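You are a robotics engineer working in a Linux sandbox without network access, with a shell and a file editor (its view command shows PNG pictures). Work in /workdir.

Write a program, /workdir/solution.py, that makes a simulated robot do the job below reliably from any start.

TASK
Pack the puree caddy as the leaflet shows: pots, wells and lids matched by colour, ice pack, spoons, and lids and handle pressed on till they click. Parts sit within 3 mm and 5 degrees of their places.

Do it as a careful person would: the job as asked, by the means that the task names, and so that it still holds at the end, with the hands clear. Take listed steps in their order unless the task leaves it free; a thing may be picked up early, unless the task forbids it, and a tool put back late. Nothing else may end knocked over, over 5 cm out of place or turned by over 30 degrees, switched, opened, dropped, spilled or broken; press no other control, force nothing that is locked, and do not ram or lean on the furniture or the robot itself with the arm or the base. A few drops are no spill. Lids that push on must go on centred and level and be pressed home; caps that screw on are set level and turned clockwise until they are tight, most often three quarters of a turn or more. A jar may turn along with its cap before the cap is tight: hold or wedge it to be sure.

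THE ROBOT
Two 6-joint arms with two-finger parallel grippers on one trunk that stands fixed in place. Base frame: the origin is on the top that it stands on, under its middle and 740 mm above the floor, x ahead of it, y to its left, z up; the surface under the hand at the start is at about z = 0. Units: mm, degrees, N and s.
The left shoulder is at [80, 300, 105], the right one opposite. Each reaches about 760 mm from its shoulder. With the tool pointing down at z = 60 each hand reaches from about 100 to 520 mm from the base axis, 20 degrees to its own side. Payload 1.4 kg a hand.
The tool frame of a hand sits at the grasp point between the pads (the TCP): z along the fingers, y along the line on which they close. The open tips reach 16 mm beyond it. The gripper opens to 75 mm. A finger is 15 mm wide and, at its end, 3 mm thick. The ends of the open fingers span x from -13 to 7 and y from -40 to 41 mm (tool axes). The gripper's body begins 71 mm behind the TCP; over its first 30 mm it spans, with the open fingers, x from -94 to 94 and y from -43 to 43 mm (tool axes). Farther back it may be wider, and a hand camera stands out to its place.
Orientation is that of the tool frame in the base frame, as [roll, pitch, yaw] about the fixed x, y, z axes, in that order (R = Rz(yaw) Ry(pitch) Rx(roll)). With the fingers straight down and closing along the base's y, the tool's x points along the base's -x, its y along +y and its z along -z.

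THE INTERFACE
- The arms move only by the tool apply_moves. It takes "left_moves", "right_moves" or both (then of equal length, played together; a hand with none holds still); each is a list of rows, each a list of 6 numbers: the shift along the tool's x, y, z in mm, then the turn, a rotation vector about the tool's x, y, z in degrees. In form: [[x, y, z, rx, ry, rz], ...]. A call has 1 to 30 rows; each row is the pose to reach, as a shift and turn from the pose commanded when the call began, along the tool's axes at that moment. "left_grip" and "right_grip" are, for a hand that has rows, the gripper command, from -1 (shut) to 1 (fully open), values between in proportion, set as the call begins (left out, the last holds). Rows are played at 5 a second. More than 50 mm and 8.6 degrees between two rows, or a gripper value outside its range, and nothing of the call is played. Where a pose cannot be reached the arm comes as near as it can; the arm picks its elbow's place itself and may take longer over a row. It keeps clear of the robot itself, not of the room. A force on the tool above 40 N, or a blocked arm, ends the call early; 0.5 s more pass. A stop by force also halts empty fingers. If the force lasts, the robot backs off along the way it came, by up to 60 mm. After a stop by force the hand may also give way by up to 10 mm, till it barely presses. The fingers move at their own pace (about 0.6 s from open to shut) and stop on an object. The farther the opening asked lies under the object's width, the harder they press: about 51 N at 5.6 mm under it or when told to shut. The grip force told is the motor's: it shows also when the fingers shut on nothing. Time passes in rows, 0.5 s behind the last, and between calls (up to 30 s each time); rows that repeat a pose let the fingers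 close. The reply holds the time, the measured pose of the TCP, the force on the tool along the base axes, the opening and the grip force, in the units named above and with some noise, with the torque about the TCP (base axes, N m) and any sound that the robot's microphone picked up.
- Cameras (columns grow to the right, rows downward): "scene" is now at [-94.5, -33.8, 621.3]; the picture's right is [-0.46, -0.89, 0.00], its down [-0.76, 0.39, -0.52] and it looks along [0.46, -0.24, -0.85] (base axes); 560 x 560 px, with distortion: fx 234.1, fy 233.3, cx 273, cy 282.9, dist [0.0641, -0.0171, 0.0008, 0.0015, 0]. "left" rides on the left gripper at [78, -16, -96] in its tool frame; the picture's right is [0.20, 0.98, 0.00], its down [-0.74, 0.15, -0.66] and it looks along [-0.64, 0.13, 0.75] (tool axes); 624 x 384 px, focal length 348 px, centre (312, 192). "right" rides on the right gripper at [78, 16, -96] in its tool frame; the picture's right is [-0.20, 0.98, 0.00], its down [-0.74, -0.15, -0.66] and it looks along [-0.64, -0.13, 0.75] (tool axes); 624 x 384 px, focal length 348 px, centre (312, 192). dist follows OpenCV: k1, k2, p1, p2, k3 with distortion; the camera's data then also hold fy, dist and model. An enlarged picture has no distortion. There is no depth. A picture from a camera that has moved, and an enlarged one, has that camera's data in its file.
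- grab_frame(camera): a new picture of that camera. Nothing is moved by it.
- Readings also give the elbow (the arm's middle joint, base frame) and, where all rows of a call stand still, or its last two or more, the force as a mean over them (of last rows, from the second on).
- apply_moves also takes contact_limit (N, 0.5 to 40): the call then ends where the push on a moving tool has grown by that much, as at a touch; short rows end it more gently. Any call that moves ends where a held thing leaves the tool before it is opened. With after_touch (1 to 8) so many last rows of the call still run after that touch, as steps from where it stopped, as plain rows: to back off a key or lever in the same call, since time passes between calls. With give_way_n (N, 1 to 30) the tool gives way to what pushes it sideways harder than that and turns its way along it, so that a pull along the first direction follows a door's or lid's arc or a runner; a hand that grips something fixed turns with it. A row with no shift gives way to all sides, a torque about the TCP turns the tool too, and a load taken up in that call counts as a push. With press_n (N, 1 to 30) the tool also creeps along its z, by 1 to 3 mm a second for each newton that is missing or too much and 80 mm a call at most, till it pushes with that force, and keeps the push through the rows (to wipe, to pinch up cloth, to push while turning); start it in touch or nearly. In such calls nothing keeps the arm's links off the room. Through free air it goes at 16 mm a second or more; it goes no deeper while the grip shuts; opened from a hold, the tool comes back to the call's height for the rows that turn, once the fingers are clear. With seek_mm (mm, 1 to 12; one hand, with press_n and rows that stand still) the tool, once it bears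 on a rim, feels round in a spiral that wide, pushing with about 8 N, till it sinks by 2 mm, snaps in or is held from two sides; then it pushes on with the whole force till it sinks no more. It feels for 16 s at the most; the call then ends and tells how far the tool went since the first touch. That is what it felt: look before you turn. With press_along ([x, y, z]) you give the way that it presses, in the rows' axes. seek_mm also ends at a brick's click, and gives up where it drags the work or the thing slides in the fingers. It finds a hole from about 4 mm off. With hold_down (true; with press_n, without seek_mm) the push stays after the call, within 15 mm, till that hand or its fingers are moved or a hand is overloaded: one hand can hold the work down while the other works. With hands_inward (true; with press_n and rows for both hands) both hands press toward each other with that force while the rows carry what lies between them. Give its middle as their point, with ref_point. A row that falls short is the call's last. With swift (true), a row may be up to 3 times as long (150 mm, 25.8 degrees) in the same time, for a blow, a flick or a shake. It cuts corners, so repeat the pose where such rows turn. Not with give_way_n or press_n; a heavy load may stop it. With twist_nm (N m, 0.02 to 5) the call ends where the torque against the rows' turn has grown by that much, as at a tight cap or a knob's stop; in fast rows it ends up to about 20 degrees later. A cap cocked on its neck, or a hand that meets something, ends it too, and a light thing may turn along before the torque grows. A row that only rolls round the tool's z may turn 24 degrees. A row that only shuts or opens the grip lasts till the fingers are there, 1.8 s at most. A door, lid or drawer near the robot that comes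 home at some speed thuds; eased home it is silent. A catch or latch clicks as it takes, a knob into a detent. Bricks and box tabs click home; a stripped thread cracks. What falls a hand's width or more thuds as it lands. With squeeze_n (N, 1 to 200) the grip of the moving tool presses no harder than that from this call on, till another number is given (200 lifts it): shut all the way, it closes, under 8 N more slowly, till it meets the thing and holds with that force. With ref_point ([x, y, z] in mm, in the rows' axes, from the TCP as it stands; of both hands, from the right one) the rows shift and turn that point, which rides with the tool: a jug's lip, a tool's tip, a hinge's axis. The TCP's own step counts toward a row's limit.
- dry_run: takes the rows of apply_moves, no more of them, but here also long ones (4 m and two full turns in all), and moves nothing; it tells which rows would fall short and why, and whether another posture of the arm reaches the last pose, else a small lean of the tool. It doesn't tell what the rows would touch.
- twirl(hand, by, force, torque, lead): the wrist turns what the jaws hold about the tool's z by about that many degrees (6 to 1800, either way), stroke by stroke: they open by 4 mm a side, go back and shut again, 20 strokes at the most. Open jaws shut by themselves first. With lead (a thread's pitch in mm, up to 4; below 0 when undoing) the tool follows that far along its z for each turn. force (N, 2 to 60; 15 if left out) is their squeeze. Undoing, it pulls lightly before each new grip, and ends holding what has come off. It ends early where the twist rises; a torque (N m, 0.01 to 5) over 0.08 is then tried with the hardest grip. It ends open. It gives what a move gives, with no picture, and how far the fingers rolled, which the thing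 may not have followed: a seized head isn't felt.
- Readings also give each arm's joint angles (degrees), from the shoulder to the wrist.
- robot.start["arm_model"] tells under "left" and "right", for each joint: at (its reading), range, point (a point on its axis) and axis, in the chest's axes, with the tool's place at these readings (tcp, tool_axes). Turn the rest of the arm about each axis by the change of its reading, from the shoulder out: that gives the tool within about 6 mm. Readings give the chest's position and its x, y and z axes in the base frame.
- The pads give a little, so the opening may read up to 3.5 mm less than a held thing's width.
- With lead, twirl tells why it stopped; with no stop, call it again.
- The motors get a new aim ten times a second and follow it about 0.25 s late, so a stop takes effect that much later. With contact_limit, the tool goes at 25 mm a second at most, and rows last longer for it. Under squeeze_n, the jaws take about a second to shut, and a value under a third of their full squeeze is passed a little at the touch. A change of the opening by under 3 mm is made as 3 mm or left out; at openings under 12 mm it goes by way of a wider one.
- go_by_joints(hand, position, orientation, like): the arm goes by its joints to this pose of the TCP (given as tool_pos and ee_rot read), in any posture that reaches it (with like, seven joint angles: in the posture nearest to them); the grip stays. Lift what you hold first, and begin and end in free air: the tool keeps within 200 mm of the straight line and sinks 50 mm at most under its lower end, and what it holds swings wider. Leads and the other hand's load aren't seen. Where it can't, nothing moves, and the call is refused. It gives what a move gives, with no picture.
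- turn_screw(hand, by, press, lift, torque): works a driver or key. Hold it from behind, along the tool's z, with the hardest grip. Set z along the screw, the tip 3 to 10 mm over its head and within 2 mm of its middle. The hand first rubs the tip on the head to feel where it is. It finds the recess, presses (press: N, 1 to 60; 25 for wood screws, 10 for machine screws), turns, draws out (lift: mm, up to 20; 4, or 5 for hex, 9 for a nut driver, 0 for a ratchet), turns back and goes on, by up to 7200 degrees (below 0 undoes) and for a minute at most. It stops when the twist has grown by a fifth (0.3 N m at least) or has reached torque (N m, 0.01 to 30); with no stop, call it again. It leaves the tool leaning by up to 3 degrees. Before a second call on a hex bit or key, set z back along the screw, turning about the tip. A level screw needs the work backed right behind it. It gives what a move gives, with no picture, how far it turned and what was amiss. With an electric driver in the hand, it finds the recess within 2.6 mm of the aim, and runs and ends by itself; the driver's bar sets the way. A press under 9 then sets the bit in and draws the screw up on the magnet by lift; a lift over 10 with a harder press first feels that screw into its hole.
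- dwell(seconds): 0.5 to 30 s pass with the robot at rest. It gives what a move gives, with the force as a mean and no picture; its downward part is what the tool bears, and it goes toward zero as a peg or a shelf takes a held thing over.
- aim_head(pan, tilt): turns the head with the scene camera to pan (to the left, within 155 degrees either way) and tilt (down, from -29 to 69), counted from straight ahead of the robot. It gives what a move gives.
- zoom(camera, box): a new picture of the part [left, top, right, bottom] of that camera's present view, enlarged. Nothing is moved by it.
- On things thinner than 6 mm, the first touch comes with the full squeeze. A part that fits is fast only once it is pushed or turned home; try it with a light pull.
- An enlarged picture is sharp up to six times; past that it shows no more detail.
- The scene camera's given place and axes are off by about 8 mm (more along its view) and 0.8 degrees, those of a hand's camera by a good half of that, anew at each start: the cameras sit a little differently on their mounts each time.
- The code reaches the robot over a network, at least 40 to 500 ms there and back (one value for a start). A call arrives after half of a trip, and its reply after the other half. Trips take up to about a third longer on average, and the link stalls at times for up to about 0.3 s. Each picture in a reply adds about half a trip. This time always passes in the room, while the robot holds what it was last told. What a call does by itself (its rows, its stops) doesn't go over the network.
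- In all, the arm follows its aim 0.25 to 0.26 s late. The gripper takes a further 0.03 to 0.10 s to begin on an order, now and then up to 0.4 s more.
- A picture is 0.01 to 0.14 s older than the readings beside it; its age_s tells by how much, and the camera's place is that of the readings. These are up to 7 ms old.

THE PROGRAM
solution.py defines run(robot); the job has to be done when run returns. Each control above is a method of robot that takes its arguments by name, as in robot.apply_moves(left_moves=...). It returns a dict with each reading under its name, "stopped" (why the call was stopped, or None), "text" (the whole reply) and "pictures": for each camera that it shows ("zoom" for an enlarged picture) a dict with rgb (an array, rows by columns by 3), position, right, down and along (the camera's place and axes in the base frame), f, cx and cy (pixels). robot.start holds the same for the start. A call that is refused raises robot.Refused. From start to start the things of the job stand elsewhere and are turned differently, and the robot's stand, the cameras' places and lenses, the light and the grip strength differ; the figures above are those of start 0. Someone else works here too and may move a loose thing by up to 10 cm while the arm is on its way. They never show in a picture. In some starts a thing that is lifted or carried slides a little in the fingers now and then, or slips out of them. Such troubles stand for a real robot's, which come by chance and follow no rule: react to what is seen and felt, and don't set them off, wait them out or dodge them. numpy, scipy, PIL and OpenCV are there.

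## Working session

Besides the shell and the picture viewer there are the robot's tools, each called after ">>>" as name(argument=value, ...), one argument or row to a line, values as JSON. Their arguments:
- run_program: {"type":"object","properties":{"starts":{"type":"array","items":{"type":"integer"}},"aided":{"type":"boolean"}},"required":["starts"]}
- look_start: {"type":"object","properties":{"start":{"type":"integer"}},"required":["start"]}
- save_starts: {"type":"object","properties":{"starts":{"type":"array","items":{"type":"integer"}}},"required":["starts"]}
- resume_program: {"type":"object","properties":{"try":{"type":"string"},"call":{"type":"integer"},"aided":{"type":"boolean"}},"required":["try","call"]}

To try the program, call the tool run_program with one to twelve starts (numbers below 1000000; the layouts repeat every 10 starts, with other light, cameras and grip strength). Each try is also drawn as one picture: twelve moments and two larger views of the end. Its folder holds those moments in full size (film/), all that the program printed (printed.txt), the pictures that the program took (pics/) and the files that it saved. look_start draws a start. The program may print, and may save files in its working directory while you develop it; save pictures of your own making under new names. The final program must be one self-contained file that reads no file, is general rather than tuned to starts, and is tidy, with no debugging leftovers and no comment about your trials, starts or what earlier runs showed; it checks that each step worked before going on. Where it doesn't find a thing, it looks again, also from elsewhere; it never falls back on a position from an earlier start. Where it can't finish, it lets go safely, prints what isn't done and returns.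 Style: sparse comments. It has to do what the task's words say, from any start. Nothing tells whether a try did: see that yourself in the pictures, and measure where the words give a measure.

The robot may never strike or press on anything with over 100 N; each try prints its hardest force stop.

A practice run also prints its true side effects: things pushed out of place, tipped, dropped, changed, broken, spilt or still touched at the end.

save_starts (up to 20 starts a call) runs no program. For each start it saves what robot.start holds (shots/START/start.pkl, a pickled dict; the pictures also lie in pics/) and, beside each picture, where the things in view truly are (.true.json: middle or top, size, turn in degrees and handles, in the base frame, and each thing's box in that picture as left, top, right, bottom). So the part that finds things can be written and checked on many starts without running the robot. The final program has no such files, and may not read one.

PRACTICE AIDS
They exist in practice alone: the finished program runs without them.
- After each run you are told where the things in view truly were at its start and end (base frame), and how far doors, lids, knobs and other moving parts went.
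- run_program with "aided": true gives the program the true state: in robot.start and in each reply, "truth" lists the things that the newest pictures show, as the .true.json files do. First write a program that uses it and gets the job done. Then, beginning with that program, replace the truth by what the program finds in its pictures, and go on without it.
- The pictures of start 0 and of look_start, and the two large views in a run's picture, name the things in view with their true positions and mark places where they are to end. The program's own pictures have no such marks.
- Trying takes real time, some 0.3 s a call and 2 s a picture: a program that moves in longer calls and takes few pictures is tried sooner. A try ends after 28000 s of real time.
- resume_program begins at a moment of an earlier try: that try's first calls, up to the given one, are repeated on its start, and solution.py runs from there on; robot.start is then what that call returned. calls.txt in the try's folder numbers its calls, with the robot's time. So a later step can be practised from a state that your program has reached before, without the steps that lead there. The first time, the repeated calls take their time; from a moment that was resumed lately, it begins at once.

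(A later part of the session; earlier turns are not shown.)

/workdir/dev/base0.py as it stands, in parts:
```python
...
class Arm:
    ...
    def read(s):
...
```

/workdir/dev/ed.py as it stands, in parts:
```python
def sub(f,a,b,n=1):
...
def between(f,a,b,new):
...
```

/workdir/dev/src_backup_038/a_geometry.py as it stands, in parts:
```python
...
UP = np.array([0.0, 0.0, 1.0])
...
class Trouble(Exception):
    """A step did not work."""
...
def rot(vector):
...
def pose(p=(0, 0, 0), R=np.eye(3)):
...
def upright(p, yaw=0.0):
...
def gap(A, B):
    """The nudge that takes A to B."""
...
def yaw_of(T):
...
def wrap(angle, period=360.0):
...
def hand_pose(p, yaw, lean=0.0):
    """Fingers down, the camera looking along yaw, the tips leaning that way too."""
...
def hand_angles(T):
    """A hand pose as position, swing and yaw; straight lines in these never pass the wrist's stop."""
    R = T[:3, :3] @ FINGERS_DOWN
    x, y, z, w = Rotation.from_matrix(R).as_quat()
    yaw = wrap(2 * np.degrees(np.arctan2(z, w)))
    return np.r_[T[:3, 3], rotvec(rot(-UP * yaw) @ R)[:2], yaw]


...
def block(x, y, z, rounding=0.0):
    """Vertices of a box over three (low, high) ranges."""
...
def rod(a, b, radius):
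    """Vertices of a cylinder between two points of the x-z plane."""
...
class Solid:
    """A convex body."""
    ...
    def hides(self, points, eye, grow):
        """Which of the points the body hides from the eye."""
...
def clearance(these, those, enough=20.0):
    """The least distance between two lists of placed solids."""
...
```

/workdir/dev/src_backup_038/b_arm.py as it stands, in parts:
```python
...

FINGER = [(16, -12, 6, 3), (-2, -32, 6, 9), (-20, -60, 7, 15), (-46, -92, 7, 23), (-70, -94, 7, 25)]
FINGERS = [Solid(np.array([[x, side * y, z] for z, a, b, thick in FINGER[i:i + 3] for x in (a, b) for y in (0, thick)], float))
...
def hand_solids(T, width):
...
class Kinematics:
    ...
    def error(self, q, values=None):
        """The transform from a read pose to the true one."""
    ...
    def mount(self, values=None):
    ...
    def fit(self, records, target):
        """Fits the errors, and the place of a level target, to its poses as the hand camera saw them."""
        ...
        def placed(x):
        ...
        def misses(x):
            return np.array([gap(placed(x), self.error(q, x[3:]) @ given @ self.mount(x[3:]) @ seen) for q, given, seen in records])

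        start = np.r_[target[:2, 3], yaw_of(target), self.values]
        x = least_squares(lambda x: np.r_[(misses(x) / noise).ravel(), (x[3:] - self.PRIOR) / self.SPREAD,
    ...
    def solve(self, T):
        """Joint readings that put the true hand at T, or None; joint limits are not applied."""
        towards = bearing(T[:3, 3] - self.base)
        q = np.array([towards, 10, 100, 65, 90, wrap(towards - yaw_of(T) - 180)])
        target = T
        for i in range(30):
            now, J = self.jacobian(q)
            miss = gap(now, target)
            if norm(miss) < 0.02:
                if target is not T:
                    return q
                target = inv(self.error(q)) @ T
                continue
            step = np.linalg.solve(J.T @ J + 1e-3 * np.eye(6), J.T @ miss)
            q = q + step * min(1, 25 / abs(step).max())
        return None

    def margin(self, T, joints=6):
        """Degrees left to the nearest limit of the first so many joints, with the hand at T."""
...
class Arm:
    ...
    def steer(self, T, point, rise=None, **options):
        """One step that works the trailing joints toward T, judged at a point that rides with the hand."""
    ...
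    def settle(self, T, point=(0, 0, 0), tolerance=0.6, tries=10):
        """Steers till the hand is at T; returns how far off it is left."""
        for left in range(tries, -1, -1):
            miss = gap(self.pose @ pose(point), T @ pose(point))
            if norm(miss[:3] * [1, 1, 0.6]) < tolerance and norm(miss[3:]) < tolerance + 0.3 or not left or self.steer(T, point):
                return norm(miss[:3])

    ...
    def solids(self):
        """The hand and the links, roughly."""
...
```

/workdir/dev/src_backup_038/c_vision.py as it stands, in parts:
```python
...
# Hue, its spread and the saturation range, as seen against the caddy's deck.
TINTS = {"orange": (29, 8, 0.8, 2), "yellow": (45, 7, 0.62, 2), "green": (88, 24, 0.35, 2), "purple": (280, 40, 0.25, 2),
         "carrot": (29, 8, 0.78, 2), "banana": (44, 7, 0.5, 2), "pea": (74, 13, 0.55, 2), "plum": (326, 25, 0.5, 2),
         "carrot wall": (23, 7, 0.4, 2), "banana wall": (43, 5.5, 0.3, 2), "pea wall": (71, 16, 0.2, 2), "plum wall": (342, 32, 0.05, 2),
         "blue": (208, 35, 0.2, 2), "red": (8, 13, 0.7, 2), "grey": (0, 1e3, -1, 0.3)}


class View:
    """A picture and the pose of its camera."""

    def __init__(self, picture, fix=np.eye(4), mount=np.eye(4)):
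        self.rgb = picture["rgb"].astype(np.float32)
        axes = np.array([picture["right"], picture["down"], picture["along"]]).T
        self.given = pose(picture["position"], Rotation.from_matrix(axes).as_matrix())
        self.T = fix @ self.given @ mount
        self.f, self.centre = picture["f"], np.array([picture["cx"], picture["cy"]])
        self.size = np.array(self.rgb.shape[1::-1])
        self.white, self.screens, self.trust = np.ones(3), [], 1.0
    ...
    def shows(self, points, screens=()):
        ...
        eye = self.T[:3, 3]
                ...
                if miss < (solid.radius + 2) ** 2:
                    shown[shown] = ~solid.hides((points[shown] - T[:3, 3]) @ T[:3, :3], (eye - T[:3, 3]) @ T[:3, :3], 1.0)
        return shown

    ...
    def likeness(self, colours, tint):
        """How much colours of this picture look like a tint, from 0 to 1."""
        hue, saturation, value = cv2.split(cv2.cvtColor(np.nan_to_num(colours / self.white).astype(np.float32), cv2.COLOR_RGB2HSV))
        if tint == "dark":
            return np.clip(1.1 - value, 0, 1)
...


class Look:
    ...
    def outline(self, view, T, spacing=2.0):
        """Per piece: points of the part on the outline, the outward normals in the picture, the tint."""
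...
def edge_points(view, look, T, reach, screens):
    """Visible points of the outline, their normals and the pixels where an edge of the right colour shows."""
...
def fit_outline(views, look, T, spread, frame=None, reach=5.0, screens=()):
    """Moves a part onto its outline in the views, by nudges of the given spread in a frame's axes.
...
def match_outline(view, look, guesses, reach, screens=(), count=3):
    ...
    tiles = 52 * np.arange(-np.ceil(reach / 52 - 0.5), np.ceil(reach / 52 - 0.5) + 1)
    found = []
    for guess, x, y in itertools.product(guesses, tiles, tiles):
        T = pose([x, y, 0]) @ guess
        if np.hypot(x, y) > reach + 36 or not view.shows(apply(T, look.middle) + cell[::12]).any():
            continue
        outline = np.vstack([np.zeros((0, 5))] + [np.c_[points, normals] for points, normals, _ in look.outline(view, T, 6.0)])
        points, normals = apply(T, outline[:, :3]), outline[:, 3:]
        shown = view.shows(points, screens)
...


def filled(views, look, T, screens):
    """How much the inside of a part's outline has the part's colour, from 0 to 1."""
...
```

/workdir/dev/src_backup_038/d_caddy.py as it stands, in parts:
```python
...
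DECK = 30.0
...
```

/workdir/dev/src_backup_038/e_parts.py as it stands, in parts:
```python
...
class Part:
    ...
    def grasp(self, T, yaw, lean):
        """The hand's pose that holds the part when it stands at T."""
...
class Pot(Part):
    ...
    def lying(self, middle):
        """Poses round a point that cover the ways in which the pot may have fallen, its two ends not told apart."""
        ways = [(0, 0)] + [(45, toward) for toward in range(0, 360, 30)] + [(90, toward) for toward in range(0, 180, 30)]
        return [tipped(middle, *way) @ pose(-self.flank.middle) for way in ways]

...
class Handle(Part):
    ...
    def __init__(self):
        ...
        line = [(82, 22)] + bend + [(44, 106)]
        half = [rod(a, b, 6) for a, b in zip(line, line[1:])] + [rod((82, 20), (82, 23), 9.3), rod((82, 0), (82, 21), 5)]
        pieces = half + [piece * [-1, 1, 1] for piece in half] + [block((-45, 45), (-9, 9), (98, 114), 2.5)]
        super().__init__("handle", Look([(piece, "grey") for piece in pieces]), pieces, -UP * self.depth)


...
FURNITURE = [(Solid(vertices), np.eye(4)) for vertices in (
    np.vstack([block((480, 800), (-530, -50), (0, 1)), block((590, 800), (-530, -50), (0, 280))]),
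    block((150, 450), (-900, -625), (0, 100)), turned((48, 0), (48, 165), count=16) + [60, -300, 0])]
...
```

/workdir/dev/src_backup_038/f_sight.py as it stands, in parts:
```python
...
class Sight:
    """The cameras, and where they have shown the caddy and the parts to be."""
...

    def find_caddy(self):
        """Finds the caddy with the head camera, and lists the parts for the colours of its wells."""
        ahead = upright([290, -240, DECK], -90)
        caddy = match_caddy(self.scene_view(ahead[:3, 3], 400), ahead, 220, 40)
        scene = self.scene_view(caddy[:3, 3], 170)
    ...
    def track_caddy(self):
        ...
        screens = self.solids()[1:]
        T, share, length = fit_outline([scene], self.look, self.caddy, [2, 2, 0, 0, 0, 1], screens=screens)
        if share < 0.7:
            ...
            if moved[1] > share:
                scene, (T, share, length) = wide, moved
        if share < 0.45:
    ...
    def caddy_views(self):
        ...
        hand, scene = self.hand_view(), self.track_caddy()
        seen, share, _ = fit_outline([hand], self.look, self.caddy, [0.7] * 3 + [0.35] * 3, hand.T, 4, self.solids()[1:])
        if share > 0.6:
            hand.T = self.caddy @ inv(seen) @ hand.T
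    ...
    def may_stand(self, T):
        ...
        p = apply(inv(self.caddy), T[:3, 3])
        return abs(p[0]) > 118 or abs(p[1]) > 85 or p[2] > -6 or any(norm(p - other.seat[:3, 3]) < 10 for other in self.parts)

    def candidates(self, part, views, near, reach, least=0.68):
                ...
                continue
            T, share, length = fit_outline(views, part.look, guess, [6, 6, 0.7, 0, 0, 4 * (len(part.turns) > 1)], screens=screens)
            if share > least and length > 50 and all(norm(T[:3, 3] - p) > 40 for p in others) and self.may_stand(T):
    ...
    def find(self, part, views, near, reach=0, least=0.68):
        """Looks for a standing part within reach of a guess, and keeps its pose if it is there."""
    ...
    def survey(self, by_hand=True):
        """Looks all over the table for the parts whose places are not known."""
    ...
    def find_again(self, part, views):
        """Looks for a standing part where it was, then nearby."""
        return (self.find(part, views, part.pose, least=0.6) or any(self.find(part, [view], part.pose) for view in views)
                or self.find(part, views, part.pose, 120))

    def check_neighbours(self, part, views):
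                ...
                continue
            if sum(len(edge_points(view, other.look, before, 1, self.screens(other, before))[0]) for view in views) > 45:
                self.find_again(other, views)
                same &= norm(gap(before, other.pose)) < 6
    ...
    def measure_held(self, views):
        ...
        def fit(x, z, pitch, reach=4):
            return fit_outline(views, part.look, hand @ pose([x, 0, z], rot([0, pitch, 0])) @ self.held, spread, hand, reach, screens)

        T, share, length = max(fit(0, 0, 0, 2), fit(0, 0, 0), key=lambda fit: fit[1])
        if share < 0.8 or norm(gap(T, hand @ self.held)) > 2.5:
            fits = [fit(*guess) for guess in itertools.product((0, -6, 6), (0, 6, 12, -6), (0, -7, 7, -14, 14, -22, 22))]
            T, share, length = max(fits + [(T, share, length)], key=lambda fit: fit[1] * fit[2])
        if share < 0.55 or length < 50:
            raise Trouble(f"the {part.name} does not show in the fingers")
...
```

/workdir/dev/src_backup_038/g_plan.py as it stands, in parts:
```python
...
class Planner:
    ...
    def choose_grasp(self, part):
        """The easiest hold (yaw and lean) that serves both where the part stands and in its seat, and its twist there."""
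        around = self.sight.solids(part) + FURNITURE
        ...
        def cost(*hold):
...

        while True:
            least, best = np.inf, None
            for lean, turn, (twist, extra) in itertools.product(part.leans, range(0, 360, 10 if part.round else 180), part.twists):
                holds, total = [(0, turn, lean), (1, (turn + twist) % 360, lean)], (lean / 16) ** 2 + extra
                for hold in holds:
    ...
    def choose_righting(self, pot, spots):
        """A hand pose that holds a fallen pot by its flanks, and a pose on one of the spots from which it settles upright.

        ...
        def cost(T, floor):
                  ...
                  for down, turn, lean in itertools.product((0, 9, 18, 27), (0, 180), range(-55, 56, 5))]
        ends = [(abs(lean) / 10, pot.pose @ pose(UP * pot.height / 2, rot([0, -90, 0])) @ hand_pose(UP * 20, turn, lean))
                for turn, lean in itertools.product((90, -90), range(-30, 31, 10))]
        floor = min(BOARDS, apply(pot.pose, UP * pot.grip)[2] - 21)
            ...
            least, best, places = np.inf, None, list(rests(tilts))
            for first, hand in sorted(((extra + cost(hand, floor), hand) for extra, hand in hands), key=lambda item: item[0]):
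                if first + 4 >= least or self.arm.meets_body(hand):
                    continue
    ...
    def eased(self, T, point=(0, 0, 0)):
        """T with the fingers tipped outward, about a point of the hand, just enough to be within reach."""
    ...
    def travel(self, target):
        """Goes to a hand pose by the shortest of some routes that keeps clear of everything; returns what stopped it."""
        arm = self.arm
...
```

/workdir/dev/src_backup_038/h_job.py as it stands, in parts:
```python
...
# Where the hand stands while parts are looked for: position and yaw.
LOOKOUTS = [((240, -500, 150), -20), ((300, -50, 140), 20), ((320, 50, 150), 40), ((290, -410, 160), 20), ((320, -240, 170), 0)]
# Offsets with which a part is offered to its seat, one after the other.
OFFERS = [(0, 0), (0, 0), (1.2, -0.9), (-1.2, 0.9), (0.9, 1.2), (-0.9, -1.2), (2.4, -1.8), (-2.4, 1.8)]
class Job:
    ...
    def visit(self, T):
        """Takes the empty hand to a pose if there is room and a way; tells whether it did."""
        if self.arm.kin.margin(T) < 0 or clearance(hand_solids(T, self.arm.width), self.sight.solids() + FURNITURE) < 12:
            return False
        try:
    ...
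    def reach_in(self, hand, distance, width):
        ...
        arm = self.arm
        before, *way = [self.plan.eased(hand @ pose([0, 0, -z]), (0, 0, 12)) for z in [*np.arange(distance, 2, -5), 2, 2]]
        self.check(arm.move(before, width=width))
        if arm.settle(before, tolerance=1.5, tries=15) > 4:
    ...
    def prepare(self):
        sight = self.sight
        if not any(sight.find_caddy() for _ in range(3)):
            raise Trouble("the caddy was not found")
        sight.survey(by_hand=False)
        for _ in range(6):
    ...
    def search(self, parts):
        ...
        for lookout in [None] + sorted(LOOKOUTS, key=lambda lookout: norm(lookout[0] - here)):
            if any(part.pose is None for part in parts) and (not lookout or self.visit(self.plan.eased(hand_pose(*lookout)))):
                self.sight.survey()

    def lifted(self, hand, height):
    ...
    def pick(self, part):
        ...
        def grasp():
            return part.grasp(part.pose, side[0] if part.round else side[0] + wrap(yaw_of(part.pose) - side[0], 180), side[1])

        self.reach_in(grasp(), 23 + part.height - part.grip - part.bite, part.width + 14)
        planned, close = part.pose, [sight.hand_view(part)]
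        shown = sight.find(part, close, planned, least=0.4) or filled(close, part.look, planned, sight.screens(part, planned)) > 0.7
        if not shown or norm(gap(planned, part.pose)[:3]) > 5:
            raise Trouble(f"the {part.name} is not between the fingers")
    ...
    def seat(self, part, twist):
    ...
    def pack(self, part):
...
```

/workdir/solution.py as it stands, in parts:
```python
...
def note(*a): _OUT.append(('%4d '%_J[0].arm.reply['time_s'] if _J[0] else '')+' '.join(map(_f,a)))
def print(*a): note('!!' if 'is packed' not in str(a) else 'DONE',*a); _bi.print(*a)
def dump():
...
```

```bash
cd /workdir/dev; cat > e50.py <<'E'
from ed import *
A,B,C,D,P,S,G,J=['src/'+x for x in 'a_geometry.py b_arm.py c_vision.py d_caddy.py e_parts.py f_sight.py g_plan.py h_job.py'.split()]
sub(A,'''    x, y, z, w = Rotation.from_matrix(R).as_quat()
''','''    z, w = Rotation.from_matrix(R).as_quat()[2:]
''')
between(B,'FINGER = [','PALM =','''# Sections through a finger: z, the range in x, and its thickness.
FINGER = [(16, -12, 6, 3), (-2, -32, 6, 9), (-20, -60, 7, 15), (-46, -92, 7, 23), (-70, -94, 7, 25)]
FINGERS = [Solid(np.vstack([block((a, b), (0, side * thick), (z, z)) for z, a, b, thick in FINGER[i:i + 3]]))
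           for side in (1, -1) for i in (0, 2)]
''')
sub(B,'''            return np.array([gap(placed(x), self.error(q, x[3:]) @ given @ self.mount(x[3:]) @ seen) for q, given, seen in records])
''','''            return np.array([gap(placed(x), self.error(q, x[3:]) @ given @ self.mount(x[3:]) @ seen)
                             for q, given, seen in records])
''')
sub(B,'for i in range(30):\n            now','for _ in range(30):\n            now')
sub(B,'''            if norm(miss[:3] * [1, 1, 0.6]) < tolerance and norm(miss[3:]) < tolerance + 0.3 or not left or self.steer(T, point):
''','''            there = norm(miss[:3] * [1, 1, 0.6]) < tolerance and norm(miss[3:]) < tolerance + 0.3
            if there or not left or self.steer(T, point):
''')
between(C,'TINTS = {','\n\nclass View','''TINTS = {
    "orange": (29, 8, 0.8, 2), "carrot": (29, 8, 0.78, 2), "carrot wall": (23, 7, 0.4, 2),
    "yellow": (45, 7, 0.62, 2), "banana": (44, 7, 0.5, 2), "banana wall": (43, 5.5, 0.3, 2),
    "green": (88, 24, 0.35, 2), "pea": (74, 13, 0.55, 2), "pea wall": (71, 16, 0.2, 2),
    "purple": (280, 40, 0.25, 2), "plum": (326, 25, 0.5, 2), "plum wall": (342, 32, 0.05, 2),
    "blue": (208, 35, 0.2, 2), "red": (8, 13, 0.7, 2), "grey": (0, 1e3, -1, 0.3),
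}
''')
sub(C,'''                    shown[shown] = ~solid.hides((points[shown] - T[:3, 3]) @ T[:3, :3], (eye - T[:3, 3]) @ T[:3, :3], 1.0)
''','''                    R, origin = T[:3, :3], T[:3, 3]
                    shown[shown] = ~solid.hides((points[shown] - origin) @ R, (eye - origin) @ R, 1.0)
''')
sub(C,'''        hue, saturation, value = cv2.split(cv2.cvtColor(np.nan_to_num(colours / self.white).astype(np.float32), cv2.COLOR_RGB2HSV))
''','''        balanced = np.nan_to_num(colours / self.white).astype(np.float32)
        hue, saturation, value = cv2.split(cv2.cvtColor(balanced, cv2.COLOR_RGB2HSV))
''')
sub(C,'''        outline = np.vstack([np.zeros((0, 5))] + [np.c_[points, normals] for points, normals, _ in look.outline(view, T, 6.0)])
''','''        outline = np.vstack([np.zeros((0, 5))] + [np.hstack(piece[:2]) for piece in look.outline(view, T, 6.0)])
''')
sub(P,'''        ways = [(0, 0)] + [(45, toward) for toward in range(0, 360, 30)] + [(90, toward) for toward in range(0, 180, 30)]
''','''        ways = [(tilt, toward) for tilt, span in ((0, 1), (45, 360), (90, 180)) for toward in range(0, span, 30)]
''')
sub(P,'''        half = [rod(a, b, 6) for a, b in zip(line, line[1:])] + [rod((82, 20), (82, 23), 9.3), rod((82, 0), (82, 21), 5)]
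''','''        collar, peg = rod((82, 20), (82, 23), 9.3), rod((82, 0), (82, 21), 5)
        half = [rod(a, b, 6) for a, b in zip(line, line[1:])] + [collar, peg]
''')
sub(S,'''        seen, share, _ = fit_outline([hand], self.look, self.caddy, [0.7] * 3 + [0.35] * 3, hand.T, 4, self.solids()[1:])
''','''        spread = [0.7] * 3 + [0.35] * 3
        seen, share, _ = fit_outline([hand], self.look, self.caddy, spread, hand.T, 4, self.solids()[1:])
''')
sub(S,'''        return abs(p[0]) > 118 or abs(p[1]) > 85 or p[2] > -6 or any(norm(p - other.seat[:3, 3]) < 10 for other in self.parts)
''','''        seated = any(norm(p - part.seat[:3, 3]) < 10 for part in self.parts)
        return abs(p[0]) > 118 or abs(p[1]) > 85 or p[2] > -6 or seated
''')
sub(S,'''        found = []
        for guess in guesses:
            screens = self.screens(part, guess)''','''        found, spread = [], [6, 6, 0.7, 0, 0, 4 if len(part.turns) > 1 else 0]
        for guess in guesses:
            screens = self.screens(part, guess)''')
sub(S,'''guess, [6, 6, 0.7, 0, 0, 4 * (len(part.turns) > 1)], screens=screens)''','''guess, spread, screens=screens)''')
sub(S,'''        return (self.find(part, views, part.pose, least=0.6) or any(self.find(part, [view], part.pose) for view in views)
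                or self.find(part, views, part.pose, 120))''','''        return (self.find(part, views, part.pose, least=0.6)
                or any(self.find(part, [view], part.pose) for view in views)
                or self.find(part, views, part.pose, 120))''')
sub(S,'''            if sum(len(edge_points(view, other.look, before, 1, self.screens(other, before))[0]) for view in views) > 45:
''','''            screens = self.screens(other, before)
            if sum(len(edge_points(view, other.look, before, 1, screens)[0]) for view in views) > 45:
''')
sub(S,'''            return fit_outline(views, part.look, hand @ pose([x, 0, z], rot([0, pitch, 0])) @ self.held, spread, hand, reach, screens)
''','''            guess = hand @ pose([x, 0, z], rot([0, pitch, 0])) @ self.held
            return fit_outline(views, part.look, guess, spread, hand, reach, screens)
''')
sub(S,'''key=lambda fit: fit[1])''','''key=lambda found: found[1])''')
sub(S,'''            fits = [fit(*guess) for guess in itertools.product((0, -6, 6), (0, 6, 12, -6), (0, -7, 7, -14, 14, -22, 22))]
            T, share, length = max(fits + [(T, share, length)], key=lambda fit: fit[1] * fit[2])
''','''            slides = itertools.product((0, -6, 6), (0, 6, 12, -6), (0, -7, 7, -14, 14, -22, 22))
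            fits = [fit(*slide) for slide in slides] + [(T, share, length)]
            T, share, length = max(fits, key=lambda found: found[1] * found[2])
''')
sub(S,'''        T, share, length = fit_outline([scene], self.look, self.caddy, [2, 2''','''        T, share, _ = fit_outline([scene], self.look, self.caddy, [2, 2''')
sub(S,'scene, (T, share, length) = wide, moved','scene, (T, share, _) = wide, moved')
sub(S,'''    def find_caddy(self):
        """Finds the caddy with the head camera, and lists the parts for the colours of its wells."""
        ahead = upright([290, -240, DECK], -90)
''','''    def turn_head(self, by):
        """Turns the head from where it was first aimed."""
        pan, tilt = self.robot.start["head pan, tilt"]
        self.robot.aim_head(pan=pan + by, tilt=tilt)
        self.scene = self.robot.grab_frame(camera="scene")["pictures"]["scene"]

    def find_caddy(self):
        """Looks for the caddy all over the arm's reach, and lists the parts for the colours of its wells."""
        ahead = upright([290, -240, DECK], -90)
''')
sub(G,'''"""The easiest hold (yaw and lean) that serves both where the part stands and in its seat, and its twist there."""''',
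 '''"""The easiest hold (yaw and lean) both for where the part stands and for its seat, and its twist there."""''')
sub(G,'''        while True:
            least, best = np.inf, None
            for lean, turn, (twist, extra) in itertools.product(part.leans, range(0, 360, 10 if part.round else 180), part.twists):
''','''        turns = range(0, 360, 10 if part.round else 180)
        while True:
            least, best = np.inf, None
            for lean, turn, (twist, extra) in itertools.product(part.leans, turns, part.twists):
''')
sub(G,'''"""A hand pose that holds a fallen pot by its flanks, and a pose on one of the spots from which it settles upright.''',
 '''"""A hold on a fallen pot's flanks, and a pose on one of the spots from which the pot settles upright.''')
sub(G,'''        ends = [(abs(lean) / 10, pot.pose @ pose(UP * pot.height / 2, rot([0, -90, 0])) @ hand_pose(UP * 20, turn, lean))
''','''        side = pot.pose @ pose(UP * pot.height / 2, rot([0, -90, 0]))
        ends = [(abs(lean) / 10, side @ hand_pose(UP * 20, turn, lean))
''')
sub(G,'''            for first, hand in sorted(((extra + cost(hand, floor), hand) for extra, hand in hands), key=lambda item: item[0]):
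''','''            priced = [(extra + cost(hand, floor), hand) for extra, hand in hands]
            for first, hand in sorted(priced, key=lambda item: item[0]):
''')
sub(G,'''"""Goes to a hand pose by the shortest of some routes that keeps clear of everything; returns what stopped it."""''',
 '''"""Goes to a hand pose by the shortest route that keeps clear of everything; returns what stopped it."""''')
sub(J,'''((320, 50, 150), 40), ((290''','''((320, 50, 150), 40),
            ((290''')
sub(J,'''        if self.arm.kin.margin(T) < 0 or clearance(hand_solids(T, self.arm.width), self.sight.solids() + FURNITURE) < 12:
''','''        room = clearance(hand_solids(T, self.arm.width), self.sight.solids() + FURNITURE)
        if room < 12 or self.arm.kin.margin(T) < 0:
''')
sub(J,'''        before, *way = [self.plan.eased(hand @ pose([0, 0, -z]), (0, 0, 12)) for z in [*np.arange(distance, 2, -5), 2, 2]]
''','''        backs = [*np.arange(distance, 2, -5), 2, 2]
        before, *way = [self.plan.eased(hand @ pose([0, 0, -back]), (0, 0, 12)) for back in backs]
''')
sub(J,'''            if any(part.pose is None for part in parts) and (not lookout or self.visit(self.plan.eased(hand_pose(*lookout)))):
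                self.sight.survey()
''','''            if all(part.pose is not None for part in parts):
                return
            if lookout is None or self.visit(self.plan.eased(hand_pose(*lookout))):
                self.sight.survey()
''')
sub(J,'''            return part.grasp(part.pose, side[0] if part.round else side[0] + wrap(yaw_of(part.pose) - side[0], 180), side[1])
''','''            yaw, lean = side
            return part.grasp(part.pose, yaw if part.round else yaw + wrap(yaw_of(part.pose) - yaw, 180), lean)
''')
sub(J,'''        shown = sight.find(part, close, planned, least=0.4) or filled(close, part.look, planned, sight.screens(part, planned)) > 0.7
''','''        shown = (sight.find(part, close, planned, least=0.4)
                 or filled(close, part.look, planned, sight.screens(part, planned)) > 0.7)
''')
sub(J,'''        if not any(sight.find_caddy() for _ in range(3)):
            raise Trouble("the caddy was not found")
''','''        for pan in (0, 0, 12, -12, 25, -25):
            if pan:
                sight.turn_head(pan)
            if sight.find_caddy():
                break
        else:
            raise Trouble("the caddy was not found")
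''')
E
PYTHONPATH=. python3 e50.py; cat > final.sh <<'E'
#!/bin/bash
cd /workdir; python3 - <<'P'
import glob
open('solution.py','w').write('\n\n\n'.join(open(f).read().strip('\n') for f in sorted(glob.glob('src/[a-y]_*.py')))+'\n')
P
python3 -m py_compile solution.py
E
chmod +x final.sh; ./final.sh; cd ..; awk 'length>120' solution.py; wc -l solution.py
python3 - <<'E'
import glob,numpy as np
def mod(d):
    g={}; exec('\n'.join(open(f).read() for f in sorted(glob.glob(d+'/[a-y]_*.py'))),g); return g
a,b=mod('/workdir/dev/src_backup_038'),mod('/workdir/src')
print(a['TINTS']==b['TINTS'],a['LOOKOUTS']==b['LOOKOUTS'])
for x,y in zip(a['FINGERS'],b['FINGERS']): print(np.array_equal(np.unique(x.vertices,axis=0),np.unique(y.vertices,axis=0)),np.allclose(x.middle,y.middle),x.faces.shape,y.faces.shape)
pa,pb=[m['Pot']('pea',np.zeros(3)) for m in (a,b)]
print(np.allclose(pa.lying(np.ones(3)),pb.lying(np.ones(3))))
E
cat > dev/headtest.py <<'E'
_fc=Sight.find_caddy; _n=[0]
def _find(s):
    _n[0]+=1
    r=_fc(s); note('find',_n[0],r,s.caddy[:3,3] if r else None)
    return r and _n[0]>3
Sight.find_caddy=_find
def run(robot):
    job=Job(robot)
    try:
        job.prepare(); job.pack(job.sight.parts[0]); note('DONE')
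    except Exception: note('!!',_tb.format_exc())
    dump()
E
dev/build.sh dev/headtest.py
```

```text
1633 solution.py
True True
True True (6, 4) (6, 4)
True True (8, 4) (8, 4)
True True (6, 4) (6, 4)
True True (8, 4) (8, 4)
True
```

>>> run_program(
  starts=[2],
)

```text
start 2: the program ran to its end; ended at 122 s after 110 calls; force stops 0; side effects: none; picture: runs/039_start2/film.png
truly, at the start (base frame, mm): puree caddy middle [288.0, -231.0, 15.0], turned -93.0 degrees; carrot puree pot middle [324.0, 58.0, 39.0], turned -115.0 degrees; pea puree pot middle [239.0, -38.0, 39.0], turned -95.0 degrees; plum puree pot middle [324.0, -38.0, 39.0], turned -75.0 degrees; banana puree pot middle [239.0, 58.0, 39.0], turned -55.0 degrees; ice pack middle [424.0, 10.0, 35.0], turned -90.0 degrees; feeding spoon middle [399.0, -448.0, 71.0], turned -95.0 degrees; feeding spoon middle [392.0, -528.0, 71.0], turned -95.0 degrees; orange pot lid middle [237.0, -522.0, 15.0], turned -95.0 degrees; green pot lid middle [330.0, -434.0, 15.0], turned -95.0 degrees; purple pot lid middle [245.0, -427.0, 15.0], turned -95.0 degrees; yellow pot lid middle [321.0, -530.0, 15.0], turned -95.0 degrees; caddy handle middle [437.0, -492.0, 70.0], turned -95.0 degrees; right caddy parts board middle [326.0, -482.0, 17.0], turned -95.0 degrees; small laundry bin middle [305.0, -735.0, 38.0], turned -90.0 degrees; orange t-shirt middle [317.0, -742.0, 33.0], its own corners (two of the hem, then the upper outer ends) [[262.0, -773.0, 6.0], [273.0, -707.0, 6.0], [298.0, -658.0, 8.0], [345.0, -766.0, 5.0]], the middle of its top edge [317.0, -680.0, 31.0], 21% lying open
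truly, at the end (base frame, mm): puree caddy middle [288.0, -231.0, 15.0], turned -93.0 degrees; carrot puree pot middle [340.0, -191.0, 31.0], turned -93.0 degrees; pea puree pot middle [239.0, -38.0, 39.0], turned -95.0 degrees; plum puree pot middle [324.0, -38.0, 39.0], turned -75.0 degrees; banana puree pot middle [239.0, 58.0, 39.0], turned -55.0 degrees; ice pack middle [424.0, 10.0, 35.0], turned -90.0 degrees; feeding spoon middle [399.0, -448.0, 71.0], turned -95.0 degrees; orange pot lid middle [237.0, -522.0, 15.0], turned -95.0 degrees; green pot lid middle [330.0, -434.0, 15.0], turned -95.0 degrees; purple pot lid middle [245.0, -427.0, 15.0], turned -95.0 degrees; caddy handle middle [437.0, -492.0, 70.0], turned -95.0 degrees; left caddy parts board middle [324.0, 10.0, 7.0], turned -90.0 degrees; puree caddy leaflet middle [582.0, -160.0, 133.0], turned -90.0 degrees; right caddy parts board middle [326.0, -482.0, 17.0], turned -95.0 degrees
```

```bash
cd /workdir; grep -a find runs/039_start2/notes.txt; dev/final.sh; md5sum solution.py; grep -n "note(\|pickle\|open(" solution.py
```

```text
   0 find 1 True [275.2,-222.9,30.]
   0 find 2 True [275.2,-222.9,30.]
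   0 find 3 True [273.,-224.8,30.]
   0 find 4 True [277.4,-219.1,30.]
2a8e692e6bf78c57e1432cf7599932b0  solution.py
```

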